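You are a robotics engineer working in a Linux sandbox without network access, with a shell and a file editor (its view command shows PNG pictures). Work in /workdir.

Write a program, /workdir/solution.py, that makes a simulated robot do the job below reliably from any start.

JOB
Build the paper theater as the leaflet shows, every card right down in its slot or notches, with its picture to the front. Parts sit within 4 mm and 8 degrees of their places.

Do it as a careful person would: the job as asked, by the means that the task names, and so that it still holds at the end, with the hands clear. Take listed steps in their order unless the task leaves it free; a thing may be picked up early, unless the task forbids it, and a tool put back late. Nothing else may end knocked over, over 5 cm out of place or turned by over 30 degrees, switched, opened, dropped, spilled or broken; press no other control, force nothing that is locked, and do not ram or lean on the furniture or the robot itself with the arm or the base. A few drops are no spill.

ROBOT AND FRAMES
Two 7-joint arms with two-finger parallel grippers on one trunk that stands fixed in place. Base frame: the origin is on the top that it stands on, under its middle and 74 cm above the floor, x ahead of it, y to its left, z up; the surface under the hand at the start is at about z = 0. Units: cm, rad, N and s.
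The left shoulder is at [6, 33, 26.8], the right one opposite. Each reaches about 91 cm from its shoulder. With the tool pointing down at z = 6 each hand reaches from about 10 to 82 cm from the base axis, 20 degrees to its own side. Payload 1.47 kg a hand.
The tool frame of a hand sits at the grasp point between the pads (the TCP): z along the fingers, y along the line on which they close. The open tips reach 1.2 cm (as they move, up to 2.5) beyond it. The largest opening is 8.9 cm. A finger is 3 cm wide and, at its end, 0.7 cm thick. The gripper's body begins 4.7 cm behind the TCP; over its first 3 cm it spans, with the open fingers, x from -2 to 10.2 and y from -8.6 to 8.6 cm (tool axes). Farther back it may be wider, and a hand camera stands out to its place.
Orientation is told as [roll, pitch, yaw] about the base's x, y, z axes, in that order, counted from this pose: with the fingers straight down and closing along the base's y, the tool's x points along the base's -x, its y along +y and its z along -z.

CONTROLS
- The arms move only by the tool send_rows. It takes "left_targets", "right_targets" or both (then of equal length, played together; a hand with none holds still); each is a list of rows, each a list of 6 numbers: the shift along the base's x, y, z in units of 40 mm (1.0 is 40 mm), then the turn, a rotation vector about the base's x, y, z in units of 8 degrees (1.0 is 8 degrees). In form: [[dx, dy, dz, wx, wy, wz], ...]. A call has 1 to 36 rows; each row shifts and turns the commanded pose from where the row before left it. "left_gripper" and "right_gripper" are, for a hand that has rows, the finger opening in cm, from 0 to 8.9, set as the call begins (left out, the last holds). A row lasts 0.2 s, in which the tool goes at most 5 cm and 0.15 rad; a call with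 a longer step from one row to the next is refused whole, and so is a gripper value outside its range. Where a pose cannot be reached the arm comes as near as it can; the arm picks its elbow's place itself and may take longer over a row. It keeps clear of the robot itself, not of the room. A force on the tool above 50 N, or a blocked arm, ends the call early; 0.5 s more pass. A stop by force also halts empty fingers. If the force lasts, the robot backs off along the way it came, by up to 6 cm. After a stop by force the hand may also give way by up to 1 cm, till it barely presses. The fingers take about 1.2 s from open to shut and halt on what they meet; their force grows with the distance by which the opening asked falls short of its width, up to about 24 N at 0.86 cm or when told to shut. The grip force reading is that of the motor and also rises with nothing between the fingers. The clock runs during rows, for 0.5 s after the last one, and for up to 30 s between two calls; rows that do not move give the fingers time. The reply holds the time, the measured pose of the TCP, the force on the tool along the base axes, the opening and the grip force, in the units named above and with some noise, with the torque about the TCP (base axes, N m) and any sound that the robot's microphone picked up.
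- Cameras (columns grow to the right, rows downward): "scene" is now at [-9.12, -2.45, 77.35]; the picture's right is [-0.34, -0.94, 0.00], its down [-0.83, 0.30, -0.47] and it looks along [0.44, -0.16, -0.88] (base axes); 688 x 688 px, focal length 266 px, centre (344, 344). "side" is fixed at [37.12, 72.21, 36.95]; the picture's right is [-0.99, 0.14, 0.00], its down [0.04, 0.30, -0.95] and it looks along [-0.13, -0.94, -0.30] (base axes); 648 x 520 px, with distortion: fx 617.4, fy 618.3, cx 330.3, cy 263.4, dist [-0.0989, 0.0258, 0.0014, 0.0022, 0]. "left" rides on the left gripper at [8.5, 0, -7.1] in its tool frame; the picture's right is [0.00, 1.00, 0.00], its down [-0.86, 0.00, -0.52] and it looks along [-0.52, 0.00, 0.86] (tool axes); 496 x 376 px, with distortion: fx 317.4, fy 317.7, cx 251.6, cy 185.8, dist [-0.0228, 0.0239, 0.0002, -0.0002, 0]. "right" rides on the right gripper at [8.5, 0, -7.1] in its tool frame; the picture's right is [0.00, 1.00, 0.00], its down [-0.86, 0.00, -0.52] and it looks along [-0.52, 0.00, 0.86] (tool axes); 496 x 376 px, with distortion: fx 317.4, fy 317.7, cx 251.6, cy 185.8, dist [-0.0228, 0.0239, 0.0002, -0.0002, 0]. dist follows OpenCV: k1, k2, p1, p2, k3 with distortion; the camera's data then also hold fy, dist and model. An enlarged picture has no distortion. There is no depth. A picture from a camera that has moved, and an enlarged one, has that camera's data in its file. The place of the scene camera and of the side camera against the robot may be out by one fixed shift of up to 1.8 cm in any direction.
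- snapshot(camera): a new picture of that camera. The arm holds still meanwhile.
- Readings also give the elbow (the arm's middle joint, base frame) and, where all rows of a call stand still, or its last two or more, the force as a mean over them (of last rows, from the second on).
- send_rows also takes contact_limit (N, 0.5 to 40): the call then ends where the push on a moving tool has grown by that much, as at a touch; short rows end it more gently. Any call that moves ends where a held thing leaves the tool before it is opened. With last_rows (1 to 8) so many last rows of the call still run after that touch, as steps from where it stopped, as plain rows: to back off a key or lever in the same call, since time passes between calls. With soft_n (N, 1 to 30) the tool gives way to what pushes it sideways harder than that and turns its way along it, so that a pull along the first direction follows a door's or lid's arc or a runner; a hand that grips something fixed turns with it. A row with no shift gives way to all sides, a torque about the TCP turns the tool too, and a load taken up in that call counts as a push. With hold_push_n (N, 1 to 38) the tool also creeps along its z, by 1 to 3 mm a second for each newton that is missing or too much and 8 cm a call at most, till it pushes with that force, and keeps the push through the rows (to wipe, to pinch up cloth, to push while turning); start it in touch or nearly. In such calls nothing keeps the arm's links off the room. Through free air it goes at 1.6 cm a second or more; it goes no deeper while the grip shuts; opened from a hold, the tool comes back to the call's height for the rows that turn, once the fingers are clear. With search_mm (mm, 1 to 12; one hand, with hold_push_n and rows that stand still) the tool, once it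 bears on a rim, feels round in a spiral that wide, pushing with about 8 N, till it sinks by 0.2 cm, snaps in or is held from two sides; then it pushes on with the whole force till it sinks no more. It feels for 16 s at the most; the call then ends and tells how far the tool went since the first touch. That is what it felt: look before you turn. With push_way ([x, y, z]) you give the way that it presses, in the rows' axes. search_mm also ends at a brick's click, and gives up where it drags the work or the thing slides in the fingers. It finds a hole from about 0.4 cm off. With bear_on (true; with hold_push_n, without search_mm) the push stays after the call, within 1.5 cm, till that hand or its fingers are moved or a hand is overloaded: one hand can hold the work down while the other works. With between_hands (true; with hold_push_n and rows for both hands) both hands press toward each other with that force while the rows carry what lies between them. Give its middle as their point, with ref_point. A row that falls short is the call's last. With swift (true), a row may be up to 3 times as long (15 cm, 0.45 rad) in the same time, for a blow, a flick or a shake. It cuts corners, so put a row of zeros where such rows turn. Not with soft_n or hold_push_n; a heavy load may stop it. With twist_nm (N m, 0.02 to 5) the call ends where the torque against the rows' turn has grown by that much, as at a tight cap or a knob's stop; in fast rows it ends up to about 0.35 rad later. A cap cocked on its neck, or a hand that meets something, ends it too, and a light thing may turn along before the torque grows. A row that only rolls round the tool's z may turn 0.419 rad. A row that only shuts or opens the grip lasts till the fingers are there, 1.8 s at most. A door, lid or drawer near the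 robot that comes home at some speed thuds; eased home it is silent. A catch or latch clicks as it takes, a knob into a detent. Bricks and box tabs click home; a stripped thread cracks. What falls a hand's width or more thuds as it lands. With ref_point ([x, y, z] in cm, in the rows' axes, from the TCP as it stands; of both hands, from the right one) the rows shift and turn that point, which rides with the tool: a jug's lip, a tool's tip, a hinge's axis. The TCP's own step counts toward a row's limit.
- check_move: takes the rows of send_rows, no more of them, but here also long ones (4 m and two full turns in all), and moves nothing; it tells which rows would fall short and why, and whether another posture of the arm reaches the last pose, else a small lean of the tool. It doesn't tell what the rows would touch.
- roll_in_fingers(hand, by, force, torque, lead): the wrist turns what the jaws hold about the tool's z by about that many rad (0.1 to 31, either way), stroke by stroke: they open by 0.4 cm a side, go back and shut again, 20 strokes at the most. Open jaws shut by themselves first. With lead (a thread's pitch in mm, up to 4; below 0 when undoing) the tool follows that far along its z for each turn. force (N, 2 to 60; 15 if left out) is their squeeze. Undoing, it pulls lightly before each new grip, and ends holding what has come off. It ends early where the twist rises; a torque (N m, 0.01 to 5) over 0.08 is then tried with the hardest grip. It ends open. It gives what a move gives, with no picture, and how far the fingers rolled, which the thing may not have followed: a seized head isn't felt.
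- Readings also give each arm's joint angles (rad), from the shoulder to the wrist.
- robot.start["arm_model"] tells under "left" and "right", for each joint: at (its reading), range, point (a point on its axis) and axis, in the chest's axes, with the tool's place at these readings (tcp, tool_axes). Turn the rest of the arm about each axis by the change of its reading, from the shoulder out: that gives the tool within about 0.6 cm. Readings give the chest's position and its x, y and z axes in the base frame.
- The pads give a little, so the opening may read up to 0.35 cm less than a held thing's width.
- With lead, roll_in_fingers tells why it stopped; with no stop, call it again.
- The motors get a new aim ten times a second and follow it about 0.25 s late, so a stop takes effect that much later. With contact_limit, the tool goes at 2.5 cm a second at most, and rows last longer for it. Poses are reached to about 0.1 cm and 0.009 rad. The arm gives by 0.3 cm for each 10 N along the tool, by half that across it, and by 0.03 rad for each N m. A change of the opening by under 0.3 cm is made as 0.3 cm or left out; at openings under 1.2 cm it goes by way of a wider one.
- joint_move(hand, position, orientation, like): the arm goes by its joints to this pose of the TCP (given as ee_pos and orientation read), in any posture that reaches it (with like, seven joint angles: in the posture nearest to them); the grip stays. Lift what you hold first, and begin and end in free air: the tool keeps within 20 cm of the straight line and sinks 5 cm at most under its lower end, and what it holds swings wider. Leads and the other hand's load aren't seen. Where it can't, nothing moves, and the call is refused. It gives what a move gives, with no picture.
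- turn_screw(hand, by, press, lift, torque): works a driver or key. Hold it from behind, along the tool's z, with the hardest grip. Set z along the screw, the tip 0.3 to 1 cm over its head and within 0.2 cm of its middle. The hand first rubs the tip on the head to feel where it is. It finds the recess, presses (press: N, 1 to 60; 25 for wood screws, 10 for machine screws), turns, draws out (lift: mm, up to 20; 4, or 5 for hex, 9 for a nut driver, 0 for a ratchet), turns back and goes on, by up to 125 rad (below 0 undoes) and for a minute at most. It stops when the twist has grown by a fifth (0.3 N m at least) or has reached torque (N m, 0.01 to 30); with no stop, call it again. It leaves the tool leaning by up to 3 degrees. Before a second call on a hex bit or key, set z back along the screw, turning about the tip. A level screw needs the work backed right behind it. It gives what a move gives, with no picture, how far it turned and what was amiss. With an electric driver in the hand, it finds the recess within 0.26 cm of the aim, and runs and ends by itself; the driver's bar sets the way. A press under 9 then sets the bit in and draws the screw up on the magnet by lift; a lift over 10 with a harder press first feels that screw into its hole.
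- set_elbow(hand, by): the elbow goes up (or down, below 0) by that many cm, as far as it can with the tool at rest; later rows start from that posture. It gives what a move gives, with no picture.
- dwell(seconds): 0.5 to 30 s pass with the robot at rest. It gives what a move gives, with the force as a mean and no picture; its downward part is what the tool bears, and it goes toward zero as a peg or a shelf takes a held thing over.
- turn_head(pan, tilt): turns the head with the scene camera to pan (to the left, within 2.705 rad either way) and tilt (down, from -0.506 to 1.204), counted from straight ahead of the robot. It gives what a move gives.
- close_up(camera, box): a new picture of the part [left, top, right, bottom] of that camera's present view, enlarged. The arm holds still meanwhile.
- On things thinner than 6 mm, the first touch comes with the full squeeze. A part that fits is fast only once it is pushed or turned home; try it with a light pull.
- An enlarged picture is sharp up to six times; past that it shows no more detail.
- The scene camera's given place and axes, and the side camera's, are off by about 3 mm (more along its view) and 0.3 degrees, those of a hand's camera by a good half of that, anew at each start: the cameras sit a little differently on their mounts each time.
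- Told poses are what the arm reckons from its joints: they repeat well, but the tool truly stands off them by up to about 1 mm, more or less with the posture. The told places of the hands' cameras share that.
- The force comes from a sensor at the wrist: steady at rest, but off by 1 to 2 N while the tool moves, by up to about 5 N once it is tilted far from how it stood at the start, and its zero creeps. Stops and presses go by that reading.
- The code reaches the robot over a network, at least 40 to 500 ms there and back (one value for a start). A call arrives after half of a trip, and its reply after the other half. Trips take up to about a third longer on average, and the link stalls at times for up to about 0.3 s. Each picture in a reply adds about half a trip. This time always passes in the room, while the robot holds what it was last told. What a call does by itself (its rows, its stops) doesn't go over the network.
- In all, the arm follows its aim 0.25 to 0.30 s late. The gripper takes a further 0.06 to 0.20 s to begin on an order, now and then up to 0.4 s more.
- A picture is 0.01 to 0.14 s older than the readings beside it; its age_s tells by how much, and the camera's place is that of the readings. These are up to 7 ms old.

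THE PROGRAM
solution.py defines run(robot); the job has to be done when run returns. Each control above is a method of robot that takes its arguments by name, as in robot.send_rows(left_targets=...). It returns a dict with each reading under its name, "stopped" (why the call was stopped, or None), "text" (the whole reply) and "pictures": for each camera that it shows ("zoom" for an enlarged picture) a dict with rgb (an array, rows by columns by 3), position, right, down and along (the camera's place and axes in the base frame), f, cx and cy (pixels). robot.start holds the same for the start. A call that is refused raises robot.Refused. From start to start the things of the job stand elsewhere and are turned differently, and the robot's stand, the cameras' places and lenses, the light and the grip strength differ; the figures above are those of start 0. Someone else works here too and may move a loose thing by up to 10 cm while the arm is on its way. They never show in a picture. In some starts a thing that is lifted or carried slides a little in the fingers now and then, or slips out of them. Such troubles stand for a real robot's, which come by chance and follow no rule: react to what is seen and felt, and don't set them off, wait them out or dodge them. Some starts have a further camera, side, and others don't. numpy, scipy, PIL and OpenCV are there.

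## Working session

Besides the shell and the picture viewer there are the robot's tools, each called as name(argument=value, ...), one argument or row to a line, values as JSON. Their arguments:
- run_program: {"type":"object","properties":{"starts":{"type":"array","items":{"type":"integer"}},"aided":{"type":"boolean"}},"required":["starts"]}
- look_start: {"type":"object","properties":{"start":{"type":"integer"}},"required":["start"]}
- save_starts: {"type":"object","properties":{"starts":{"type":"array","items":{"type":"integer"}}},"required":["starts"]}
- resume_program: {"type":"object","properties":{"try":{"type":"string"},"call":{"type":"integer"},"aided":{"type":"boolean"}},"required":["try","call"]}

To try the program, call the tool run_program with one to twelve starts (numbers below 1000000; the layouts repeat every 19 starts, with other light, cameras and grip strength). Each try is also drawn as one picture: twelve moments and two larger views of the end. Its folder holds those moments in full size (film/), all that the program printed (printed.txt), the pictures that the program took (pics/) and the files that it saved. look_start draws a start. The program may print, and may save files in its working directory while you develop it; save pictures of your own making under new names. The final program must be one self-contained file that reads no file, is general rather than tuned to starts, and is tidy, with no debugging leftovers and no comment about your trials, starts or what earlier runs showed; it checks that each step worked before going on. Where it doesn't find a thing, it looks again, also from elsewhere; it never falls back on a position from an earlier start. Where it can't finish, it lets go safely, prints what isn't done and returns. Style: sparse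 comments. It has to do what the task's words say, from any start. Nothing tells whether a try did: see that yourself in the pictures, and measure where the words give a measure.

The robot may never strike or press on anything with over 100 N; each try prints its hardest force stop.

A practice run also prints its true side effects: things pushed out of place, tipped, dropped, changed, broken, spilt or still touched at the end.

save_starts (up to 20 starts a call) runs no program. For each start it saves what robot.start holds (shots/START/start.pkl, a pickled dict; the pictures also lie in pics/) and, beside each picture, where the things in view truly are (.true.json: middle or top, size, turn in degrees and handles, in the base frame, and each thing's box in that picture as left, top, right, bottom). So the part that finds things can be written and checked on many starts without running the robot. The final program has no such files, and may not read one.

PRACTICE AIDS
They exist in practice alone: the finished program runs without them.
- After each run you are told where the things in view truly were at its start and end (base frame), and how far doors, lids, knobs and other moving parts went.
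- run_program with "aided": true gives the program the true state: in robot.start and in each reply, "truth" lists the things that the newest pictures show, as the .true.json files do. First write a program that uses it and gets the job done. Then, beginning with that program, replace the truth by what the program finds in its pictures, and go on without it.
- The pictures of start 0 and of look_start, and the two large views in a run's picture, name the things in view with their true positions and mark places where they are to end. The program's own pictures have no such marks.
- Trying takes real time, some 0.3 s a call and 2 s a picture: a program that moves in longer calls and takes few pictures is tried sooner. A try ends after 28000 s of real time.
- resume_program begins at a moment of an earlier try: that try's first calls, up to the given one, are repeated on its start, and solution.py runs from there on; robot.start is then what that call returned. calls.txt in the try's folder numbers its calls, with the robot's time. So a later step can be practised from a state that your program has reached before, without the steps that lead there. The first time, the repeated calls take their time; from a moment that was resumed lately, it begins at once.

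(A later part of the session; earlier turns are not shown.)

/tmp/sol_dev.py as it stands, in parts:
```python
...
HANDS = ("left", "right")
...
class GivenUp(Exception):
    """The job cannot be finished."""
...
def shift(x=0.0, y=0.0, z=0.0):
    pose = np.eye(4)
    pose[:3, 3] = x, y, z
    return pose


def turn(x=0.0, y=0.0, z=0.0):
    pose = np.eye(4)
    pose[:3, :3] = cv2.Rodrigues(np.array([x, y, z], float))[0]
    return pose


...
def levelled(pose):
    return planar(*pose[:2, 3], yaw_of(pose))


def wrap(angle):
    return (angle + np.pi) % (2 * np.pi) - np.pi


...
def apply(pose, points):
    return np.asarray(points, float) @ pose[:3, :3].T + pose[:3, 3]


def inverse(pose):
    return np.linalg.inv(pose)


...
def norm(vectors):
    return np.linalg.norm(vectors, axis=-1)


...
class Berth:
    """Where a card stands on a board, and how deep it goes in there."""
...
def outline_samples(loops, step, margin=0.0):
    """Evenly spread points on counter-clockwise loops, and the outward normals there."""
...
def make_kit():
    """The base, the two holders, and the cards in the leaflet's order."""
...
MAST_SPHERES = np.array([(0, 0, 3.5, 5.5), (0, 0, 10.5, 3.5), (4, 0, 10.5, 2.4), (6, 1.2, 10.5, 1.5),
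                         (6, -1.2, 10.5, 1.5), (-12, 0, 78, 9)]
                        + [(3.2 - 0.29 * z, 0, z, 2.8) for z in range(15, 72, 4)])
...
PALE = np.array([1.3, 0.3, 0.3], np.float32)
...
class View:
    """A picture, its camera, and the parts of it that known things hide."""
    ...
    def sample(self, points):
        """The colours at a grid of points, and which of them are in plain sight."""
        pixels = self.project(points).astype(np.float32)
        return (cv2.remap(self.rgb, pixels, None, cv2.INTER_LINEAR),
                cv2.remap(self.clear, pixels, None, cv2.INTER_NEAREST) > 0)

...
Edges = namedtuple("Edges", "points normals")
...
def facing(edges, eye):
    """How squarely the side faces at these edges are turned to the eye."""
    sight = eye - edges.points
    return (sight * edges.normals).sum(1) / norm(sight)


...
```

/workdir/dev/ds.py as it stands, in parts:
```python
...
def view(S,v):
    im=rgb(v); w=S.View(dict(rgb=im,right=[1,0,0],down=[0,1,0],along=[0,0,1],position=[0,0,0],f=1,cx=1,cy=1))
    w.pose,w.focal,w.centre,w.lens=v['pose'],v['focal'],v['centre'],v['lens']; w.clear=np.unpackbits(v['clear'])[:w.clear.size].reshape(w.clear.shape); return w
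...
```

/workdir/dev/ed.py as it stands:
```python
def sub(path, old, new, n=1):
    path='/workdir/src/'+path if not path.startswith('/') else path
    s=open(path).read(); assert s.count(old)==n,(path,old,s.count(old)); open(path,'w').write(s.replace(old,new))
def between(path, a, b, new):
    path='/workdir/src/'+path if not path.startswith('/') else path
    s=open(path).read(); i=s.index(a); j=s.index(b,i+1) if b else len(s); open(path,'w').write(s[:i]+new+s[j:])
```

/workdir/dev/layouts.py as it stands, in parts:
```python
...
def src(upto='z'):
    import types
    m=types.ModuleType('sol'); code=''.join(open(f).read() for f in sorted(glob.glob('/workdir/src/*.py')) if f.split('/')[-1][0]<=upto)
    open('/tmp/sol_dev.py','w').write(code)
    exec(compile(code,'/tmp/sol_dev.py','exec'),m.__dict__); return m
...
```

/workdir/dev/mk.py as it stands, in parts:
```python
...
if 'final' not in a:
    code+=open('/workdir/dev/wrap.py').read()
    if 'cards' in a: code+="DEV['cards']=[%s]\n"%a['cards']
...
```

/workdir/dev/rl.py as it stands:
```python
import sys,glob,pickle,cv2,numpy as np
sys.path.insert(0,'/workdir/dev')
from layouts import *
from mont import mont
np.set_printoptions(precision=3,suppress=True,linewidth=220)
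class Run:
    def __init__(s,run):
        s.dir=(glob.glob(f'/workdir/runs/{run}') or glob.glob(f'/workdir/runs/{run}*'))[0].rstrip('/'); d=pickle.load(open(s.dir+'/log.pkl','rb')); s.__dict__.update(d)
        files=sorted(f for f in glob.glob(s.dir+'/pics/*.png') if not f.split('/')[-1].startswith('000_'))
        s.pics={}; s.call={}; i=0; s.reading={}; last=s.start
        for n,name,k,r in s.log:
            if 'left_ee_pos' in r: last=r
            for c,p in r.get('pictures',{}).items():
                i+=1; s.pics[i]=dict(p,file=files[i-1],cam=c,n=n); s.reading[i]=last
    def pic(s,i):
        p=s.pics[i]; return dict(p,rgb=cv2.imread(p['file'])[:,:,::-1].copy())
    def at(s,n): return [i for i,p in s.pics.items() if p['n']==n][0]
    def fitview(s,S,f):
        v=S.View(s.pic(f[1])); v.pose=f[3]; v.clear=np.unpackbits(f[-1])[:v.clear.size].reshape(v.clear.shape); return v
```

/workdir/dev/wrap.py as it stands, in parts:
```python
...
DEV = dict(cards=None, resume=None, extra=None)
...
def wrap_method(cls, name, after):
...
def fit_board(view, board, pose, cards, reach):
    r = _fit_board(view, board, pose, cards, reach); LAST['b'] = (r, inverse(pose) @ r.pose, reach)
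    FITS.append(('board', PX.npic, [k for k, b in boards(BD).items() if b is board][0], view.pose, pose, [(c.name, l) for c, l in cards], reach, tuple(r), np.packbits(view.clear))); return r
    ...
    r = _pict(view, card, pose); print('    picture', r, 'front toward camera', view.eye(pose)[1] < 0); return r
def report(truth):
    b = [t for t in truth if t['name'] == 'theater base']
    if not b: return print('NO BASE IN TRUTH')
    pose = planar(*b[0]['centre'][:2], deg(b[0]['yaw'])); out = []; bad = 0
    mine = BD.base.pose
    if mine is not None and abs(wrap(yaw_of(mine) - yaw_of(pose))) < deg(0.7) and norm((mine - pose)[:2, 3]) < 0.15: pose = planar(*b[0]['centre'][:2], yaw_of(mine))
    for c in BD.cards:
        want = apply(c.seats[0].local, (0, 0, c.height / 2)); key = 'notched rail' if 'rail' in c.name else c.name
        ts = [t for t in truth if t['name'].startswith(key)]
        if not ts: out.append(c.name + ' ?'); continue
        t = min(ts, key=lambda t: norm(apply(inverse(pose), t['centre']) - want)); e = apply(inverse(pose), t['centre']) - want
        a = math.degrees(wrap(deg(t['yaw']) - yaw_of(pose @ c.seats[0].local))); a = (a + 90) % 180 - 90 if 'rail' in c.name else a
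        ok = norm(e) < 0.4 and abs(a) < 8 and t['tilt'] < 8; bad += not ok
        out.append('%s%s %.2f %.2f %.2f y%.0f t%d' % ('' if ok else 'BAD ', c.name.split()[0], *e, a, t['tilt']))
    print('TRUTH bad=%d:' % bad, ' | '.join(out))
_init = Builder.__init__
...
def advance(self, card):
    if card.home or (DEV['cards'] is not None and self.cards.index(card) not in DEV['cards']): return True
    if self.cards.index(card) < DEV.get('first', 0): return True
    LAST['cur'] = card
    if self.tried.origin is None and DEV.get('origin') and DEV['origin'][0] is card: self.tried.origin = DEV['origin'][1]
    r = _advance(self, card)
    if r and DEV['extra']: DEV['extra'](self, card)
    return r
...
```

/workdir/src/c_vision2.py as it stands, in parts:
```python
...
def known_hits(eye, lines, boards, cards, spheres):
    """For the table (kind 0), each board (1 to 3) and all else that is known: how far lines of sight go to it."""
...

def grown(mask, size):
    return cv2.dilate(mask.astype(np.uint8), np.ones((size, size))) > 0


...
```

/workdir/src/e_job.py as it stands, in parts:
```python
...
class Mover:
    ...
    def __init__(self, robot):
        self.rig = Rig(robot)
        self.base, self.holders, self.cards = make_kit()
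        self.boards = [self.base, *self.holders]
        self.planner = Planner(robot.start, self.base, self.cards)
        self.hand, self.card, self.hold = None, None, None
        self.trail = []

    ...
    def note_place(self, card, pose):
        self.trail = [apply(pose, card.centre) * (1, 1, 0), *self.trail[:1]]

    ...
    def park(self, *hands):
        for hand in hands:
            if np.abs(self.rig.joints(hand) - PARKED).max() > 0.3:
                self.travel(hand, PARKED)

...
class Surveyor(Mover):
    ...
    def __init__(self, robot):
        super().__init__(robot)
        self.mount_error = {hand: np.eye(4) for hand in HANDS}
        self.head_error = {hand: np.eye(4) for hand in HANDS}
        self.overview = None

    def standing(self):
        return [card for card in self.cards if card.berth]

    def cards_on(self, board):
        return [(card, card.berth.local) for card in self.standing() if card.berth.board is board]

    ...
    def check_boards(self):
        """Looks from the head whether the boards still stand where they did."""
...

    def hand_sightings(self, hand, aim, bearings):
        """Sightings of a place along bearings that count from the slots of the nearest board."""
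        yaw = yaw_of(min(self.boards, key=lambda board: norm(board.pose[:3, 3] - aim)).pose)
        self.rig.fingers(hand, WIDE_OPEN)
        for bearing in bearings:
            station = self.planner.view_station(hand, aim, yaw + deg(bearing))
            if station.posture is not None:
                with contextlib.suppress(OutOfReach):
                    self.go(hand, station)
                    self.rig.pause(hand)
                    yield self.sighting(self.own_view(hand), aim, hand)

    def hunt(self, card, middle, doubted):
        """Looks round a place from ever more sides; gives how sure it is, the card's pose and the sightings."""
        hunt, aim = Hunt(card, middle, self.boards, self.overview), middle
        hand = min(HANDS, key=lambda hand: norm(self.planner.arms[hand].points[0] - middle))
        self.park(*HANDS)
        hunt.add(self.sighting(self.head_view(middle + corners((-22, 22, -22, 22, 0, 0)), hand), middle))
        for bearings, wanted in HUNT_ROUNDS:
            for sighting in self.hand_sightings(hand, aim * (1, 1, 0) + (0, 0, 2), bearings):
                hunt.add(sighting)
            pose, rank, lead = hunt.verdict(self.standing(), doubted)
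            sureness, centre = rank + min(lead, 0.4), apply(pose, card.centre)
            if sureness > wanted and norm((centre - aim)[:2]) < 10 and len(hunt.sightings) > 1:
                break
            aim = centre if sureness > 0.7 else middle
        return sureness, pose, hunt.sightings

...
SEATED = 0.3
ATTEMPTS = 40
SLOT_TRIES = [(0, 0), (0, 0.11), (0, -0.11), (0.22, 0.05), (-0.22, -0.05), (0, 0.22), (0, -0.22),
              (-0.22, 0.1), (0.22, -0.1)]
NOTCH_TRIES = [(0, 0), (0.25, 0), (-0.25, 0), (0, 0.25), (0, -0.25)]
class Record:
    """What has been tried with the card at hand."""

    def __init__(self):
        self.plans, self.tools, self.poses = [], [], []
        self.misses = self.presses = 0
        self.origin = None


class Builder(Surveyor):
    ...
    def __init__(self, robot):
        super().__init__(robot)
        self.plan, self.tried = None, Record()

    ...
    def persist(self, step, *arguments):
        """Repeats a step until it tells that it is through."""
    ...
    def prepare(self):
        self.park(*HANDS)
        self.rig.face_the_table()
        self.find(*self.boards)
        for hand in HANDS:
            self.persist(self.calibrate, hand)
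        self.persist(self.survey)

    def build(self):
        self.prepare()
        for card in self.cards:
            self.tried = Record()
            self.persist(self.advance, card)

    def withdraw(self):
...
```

View /tmp/v.png

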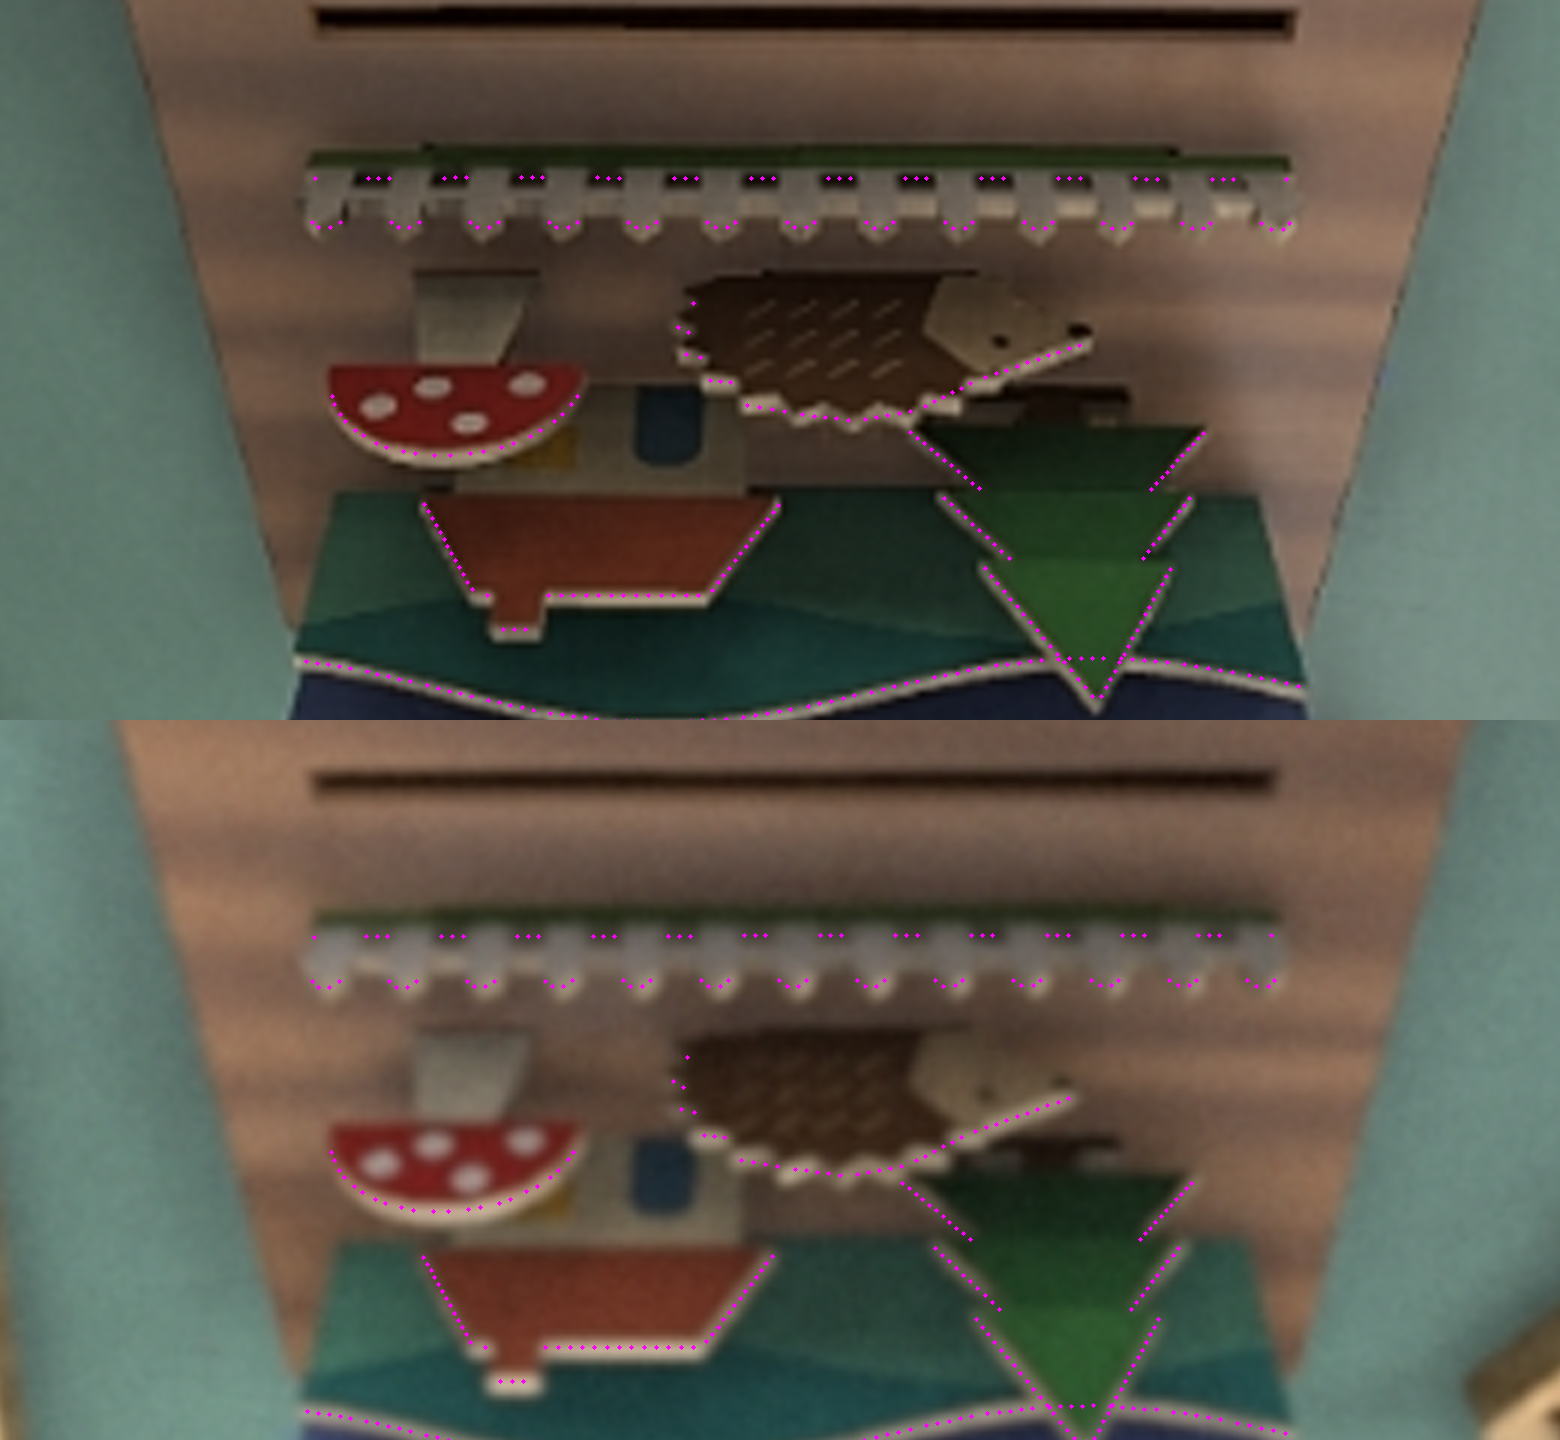

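```bash
cd /workdir; export OMP_NUM_THREADS=1 OPENBLAS_NUM_THREADS=1; python3 - <<'E'
import sys; sys.path.insert(0,'dev')
from ed import *
sub('c_vision2.py','''def grown(mask, size):''','''def rim_marks(view, card, others):
    """For those points of a standing card's pale top rim that are in sight, whether it shows there."""
    pose, eye = card.berth.pose, view.pose[:3, 3]
    rim = Edges(*map(upright, outline_samples(card.loops[:1], 0.2, 0.05)))
    points = rim.points[(facing(rim, view.eye(pose)) > 0.4) & (rim.points[:, 2] > 0.6 * card.height)]
    sight = apply(pose, points) - eye
    reach = np.min([reach for _, reach in known_hits(eye, (sight / norm(sight)[:, None])[None], [], others, MAST_SPHERES)], 0)
    colours, clear = view.sample(apply(pose, points[:, None] + np.arange(-10, 11)[:, None] * (0, 0.05, 0)))
    pale = np.log(colours @ PALE + 15)[clear.all(1) & (reach[0] > norm(sight))]
    marks = pale[:, 6:-6] - np.minimum(pale[:, :-12], pale[:, 12:]) > 0.15
    slack = round(1 + 0.24 * card.height) if card.berth.is_slot else 3
    return list(max(marks.T[4 - slack:5 + slack], key=np.sum))


def grown(mask, size):''')
sub('e_job.py','''        hand = min(HANDS, key=lambda hand: norm(self.planner.arms[hand].points[0] - middle))
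        self.park(*HANDS)
''','''        hand = self.nearer_hand(middle)
        self.park(*HANDS)
''')
sub('e_job.py','''    def hand_sightings(self''','''    def nearer_hand(self, place):
        return min(HANDS, key=lambda hand: norm(self.planner.arms[hand].points[0] - place))

    def hand_sightings(self''')
sub('e_job.py','''    def hunt(self, card, middle, doubted):''','''    def astray(self):
        """Looks at the theater from the front; gives the cards that no longer show at their seats."""
        self.check_boards()
        middle = apply(self.base.pose, (0, 0, 5))
        marks = {card: [] for card in self.cards if card.home}
        for sighting in self.hand_sightings(self.nearer_hand(middle), middle, (50, 90, 130)):
            fit = fit_board(sighting.view, self.base, self.base.pose, self.cards_on(self.base), 0)
            if fit.quality > 0.65:
                self.base.pose = levelled(fit.pose)
                for card in marks:
                    marks[card] += rim_marks(sighting.view, card, [other for other in self.standing() if other is not card])
        return [card for card, shows in marks.items() if len(shows) > 12 and np.mean(shows) < 0.75]

    def hunt(self, card, middle, doubted):''')
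sub('e_job.py','''    def __init__(self):
        self.plans, self.tools, self.poses = [], [], []
        self.misses = self.presses = 0
        self.origin = None
''','''    def __init__(self, card, presses=0):
        self.plans, self.tools, self.poses = [], [], []
        self.misses, self.presses = 0, presses
        self.origin = card.rests[0]
''')
sub('e_job.py','self.plan, self.tried = None, Record()','self.plan = self.tried = None')
sub('e_job.py','''    def build(self):
        self.prepare()
        for card in self.cards:
            self.tried = Record()
            self.persist(self.advance, card)
''','''    def put_right(self):
        """Presses home what has been jolted out of its seat; if that does not help, it counts as fallen."""
        for presses in (0, 2):
            astray = self.astray()
            if not astray:
                return
            for card in astray:
                self.tried, self.trail = Record(card, presses), []
                self.note_place(card, card.berth.pose)
                card.home, card.berth = False, None if presses else card.berth
                try:
                    self.persist(self.advance, card)
                except GivenUp:
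                    if self.card is not None:
                        raise

    def build(self):
        self.prepare()
        for card in self.cards:
            self.tried = Record(card)
            self.persist(self.advance, card)
            if self.tried.poses or card.name in INSPECTED_AFTER:
                with contextlib.suppress(Trouble):
                    self.put_right()
        if not all(card.home for card in self.cards):
            raise GivenUp("a card has left its place and could not be put back")
''')
sub('e_job.py','''ATTEMPTS = 40
''','''ATTEMPTS = 40
INSPECTED_AFTER = ("fence", "cloud hanger")
''')
s=open('dev/wrap.py').read()
s=s.replace("if self.tried.origin is None and DEV.get('origin') and DEV['origin'][0] is card: self.tried.origin = DEV['origin'][1]","if DEV.get('origin') and DEV['origin'][0] is card: self.tried.origin = DEV.pop('origin')[1] or self.tried.origin")
s=s.replace("    if self.cards.index(card) < DEV.get('first', 0): return True\n","")
s=s.replace("def report(truth):","""_marks = rim_marks; MARKS = {}
def rim_marks(view, card, others):
    r = _marks(view, card, others); MARKS.setdefault(card.name, []).extend(r); return r
def _astray(self, r):
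    print('  #%d inspected' % PX.n, ' '.join('%s %.2f/%d' % (k.split()[0], np.mean(v or [0]), len(v)) for k, v in MARKS.items()), '! ASTRAY %s' % [c.name for c in r] if r else ''); MARKS.clear()
    if r and 'truth' in self.rig.state: report(self.rig.state['truth'], 'NOW')
wrap_method(Builder, 'astray', _astray)
def report(truth, tag='TRUTH'):""").replace("print('TRUTH bad=%d:' % bad,","print(tag + ' bad=%d:' % bad,")
open('dev/wrap.py','w').write(s)
E
cat > dev/t_insp2.py <<'E'
import sys; sys.path.insert(0,'dev')
from rl import *
S=src(); base,holders,cards=S.make_kit()
for d in sorted(glob.glob('runs/034*')):
    R=Run(d.split('/')[-1])
    for when in ('fence','cloud hanger'):
        cs=cards[:7] if when=='fence' else cards; M={c:[] for c in cs}
        for f in R.fits:
            if f[0]!='insp' or f[3] in (270,'head') or f[2]!=when: continue
            v=S.View(R.pic(f[1])); v.pose=f[4]; v.clear=np.unpackbits(f[-1])[:v.clear.size].reshape(v.clear.shape)
            for c in cs: c.berth=c.seats[0]
            base.pose=S.levelled(S.fit_board(v,base,f[5],[(c,c.berth.local) for c in cs],0).pose)
            for c in cs: M[c]+=S.rim_marks(v,c,[o for o in cs if o is not c])
        print(' '.join('%.2f/%d'%(np.mean(m or [0]),len(m)) for m in M.values()))
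E
python3 dev/t_insp2.py; cat dev/x_drop.py
```

```text
1.00/261 1.00/213 1.00/60 1.00/80 0.99/99 0.94/49 0.80/152
1.00/220 1.00/44 1.00/22 1.00/33 0.95/22 0.00/0 0.77/141 1.00/223 0.92/146 0.92/136 0.99/274 1.00/265
1.00/261 1.00/213 0.97/60 1.00/80 0.98/99 0.98/49 0.81/156
1.00/224 1.00/44 1.00/22 1.00/33 0.96/26 0.00/0 0.75/144 0.99/224 0.96/145 0.92/142 0.99/282 1.00/267
0.99/258 1.00/213 1.00/60 0.99/80 0.98/99 0.96/49 0.73/154
1.00/220 1.00/46 1.00/22 0.97/34 1.00/20 0.00/0 0.78/140 0.99/222 0.97/146 0.96/138 0.99/273 1.00/266
1.00/261 1.00/213 0.98/60 1.00/80 0.98/99 0.96/49 0.83/154
1.00/222 1.00/44 1.00/22 1.00/33 1.00/24 0.00/0 0.76/143 1.00/223 0.96/146 1.00/130 0.99/278 1.00/266
0.99/259 1.00/213 1.00/60 0.97/80 0.98/99 1.00/47 0.96/157
1.00/221 1.00/45 1.00/22 1.00/33 0.95/20 0.00/0 0.92/140 1.00/226 0.96/141 1.00/149 0.97/275 0.99/270
0.99/262 1.00/213 0.97/60 1.00/80 0.97/99 0.98/47 0.78/156
1.00/221 1.00/43 1.00/19 1.00/33 0.96/23 0.00/0 0.77/142 1.00/225 0.96/139 0.97/150 0.99/274 1.00/267
1.00/262 1.00/213 0.98/60 1.00/80 1.00/99 1.00/47 0.75/156
1.00/223 1.00/44 1.00/19 1.00/32 1.00/30 0.00/0 0.70/144 1.00/223 0.94/138 0.93/139 0.98/276 1.00/267

RNG = np.random.default_rng()
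def let_slip(b, toward=None):
    h = b.hand; row = np.zeros(6)
    if toward is not None:
        way = toward[:3, 3] - b.rig.tool(h)[:3, 3]; row[:3] = way / max(norm(way), 8) * RNG.uniform(1, 3.5) / 4
    b.rig.rows(h, [row] * 3, **{h + '_gripper': 0.62}); b.rig.aim[h] = b.rig.tool(h)
    b.rig.rows(h, [np.zeros(6)] * 3); b.rig.fingers(h, 0)
    b.check_grip()
def maybe_drop(b, stage, posture=None):
    if b.card is None or DROPS.get(b.card.name, (None,))[0] != stage: return
    _, f = DROPS.pop(b.card.name); h = b.hand; print('  HARNESS drop', stage, '%.2f' % f)
    if stage == 'lift':
        lowest = b.planner.gaps(h, b.rig.joints(h)[None], b.load(h))[2][0]
        b.rig.rise(h, (CRUISE - lowest) * (0.45 + 0.55 * f)); return let_slip(b)
    q = b.rig.joints(h); arm = b.planner.arms[h]
    _travel(b, h, q + f * (posture - q)); let_slip(b, arm.tool_poses((q + min(f + 0.2, 1) * (posture - q))[None])[0])
_travel, _clear = Builder.travel, Builder.clear_upward
def travel(self, hand, posture):
    if self.load(hand) is not None:
        maybe_drop(self, 'show' if any(np.allclose(s.posture, posture) for s in self.planner.show_stations(hand, self.load(hand))) else 'base', posture)
    return _travel(self, hand, posture)
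def clear_upward(self, hand):
    if self.load(hand) is not None: maybe_drop(self, 'lift')
    return _clear(self, hand)
Builder.travel, Builder.clear_upward = travel, clear_upward
NAMES = [c.name for c in make_kit()[2]]
def random_drops(names, p=(0.4, 0.3, 0.3)): return {n: (RNG.choice(['lift', 'show', 'base'], p=p), RNG.uniform(0, 1)) for n in names}
DROPS = {}
```

```bash
cd /workdir; export OMP_NUM_THREADS=1 OPENBLAS_NUM_THREADS=1; python3 - <<'E'
import sys; sys.path.insert(0,'dev')
from ed import *
sub('c_vision2.py','np.arange(-10, 11)[:, None] * (0, 0.05, 0)','np.arange(-13, 14)[:, None] * (0, 0.05, 0)')
sub('c_vision2.py','pale[:, 6:-6] - np.minimum(pale[:, :-12], pale[:, 12:]) > 0.15','pale[:, 9:18] - np.minimum(pale[:, :9], pale[:, 18:]) > 0.15')
E
cat > dev/t_insp2.py <<'E'
import sys; sys.path.insert(0,'dev')
from rl import *
S=src(); base,holders,cards=S.make_kit(); T={}
for d in sorted(glob.glob('runs/034*')):
    R=Run(d.split('/')[-1])
    for when in ('fence','cloud hanger'):
        cs=cards[:7] if when=='fence' else cards; M={c:[[] for _ in range(5)] for c in cs}
        for f in R.fits:
            if f[0]!='insp' or f[3] in (270,'head') or f[2]!=when: continue
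            v=S.View(R.pic(f[1])); v.pose=f[4]; v.clear=np.unpackbits(f[-1])[:v.clear.size].reshape(v.clear.shape)
            for c in cs: c.berth=c.seats[0]
            base.pose=S.levelled(S.fit_board(v,base,f[5],[(c,c.berth.local) for c in cs],0).pose)
            for c in cs:
                P=[np.eye(4),S.shift(z=-0.6),S.shift(z=-1.1)]+[S.inverse(S.shift(s*c.half_foot)@S.turn(y=s*min(0.25,0.55/c.half_foot))@S.shift(-s*c.half_foot)) for s in (1,-1)]
                for m,p in zip(M[c],P):
                    c.berth=S.Berth(base,c.seats[0].local@p,1)
                    try: m+=S.rim_marks(v,c,[o for o in cs if o is not c])
                    except Exception as e: print('EXC',c.name,str(e)[:80])
                c.berth=c.seats[0]
        for c in cs: T.setdefault((when,c.name),[]).append([np.mean(m) if len(m)>12 else np.nan for m in M[c]])
for k,a in T.items():
    a=np.array(a); print('%-14s'%k[1],'%.2f |'%a[:,0].min(),' '.join('%.2f'%x for x in np.median(a[:,1:],0)))
E
python3 dev/t_insp2.py
```

```text
night sky      0.99 | 0.15 0.20 0.29 0.29
hill           1.00 | 0.15 0.22 0.68 0.33
pine tree      0.98 | 0.90 0.68 0.47 0.28
cottage        0.97 | 0.39 0.17 0.38 0.33
hedgehog       0.98 | 0.44 0.49 0.73 0.56
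toadstool      0.96 | 0.51 0.37 0.54 0.54
fence          0.81 | 0.78 0.72 0.81 0.73
night sky      1.00 | nan nan 0.60 0.58
hill           1.00 | 0.16 0.30 0.58 0.35
pine tree      1.00 | 1.00 1.00 0.45 0.16
cottage        1.00 | 0.58 0.43 0.68 0.35
hedgehog       0.96 | 0.34 0.46 0.68 0.54
toadstool      nan | nan nan nan nan
fence          0.79 | 0.77 0.76 0.81 0.76
stage arch     0.98 | 0.71 0.49 0.56 0.57
left rail      0.94 | 0.53 0.35 0.66 0.65
right rail     0.91 | 0.57 0.38 0.71 0.69
moon hanger    0.98 | 0.09 0.07 0.32 0.32
cloud hanger   0.98 | 0.08 0.10 0.35 0.36
```

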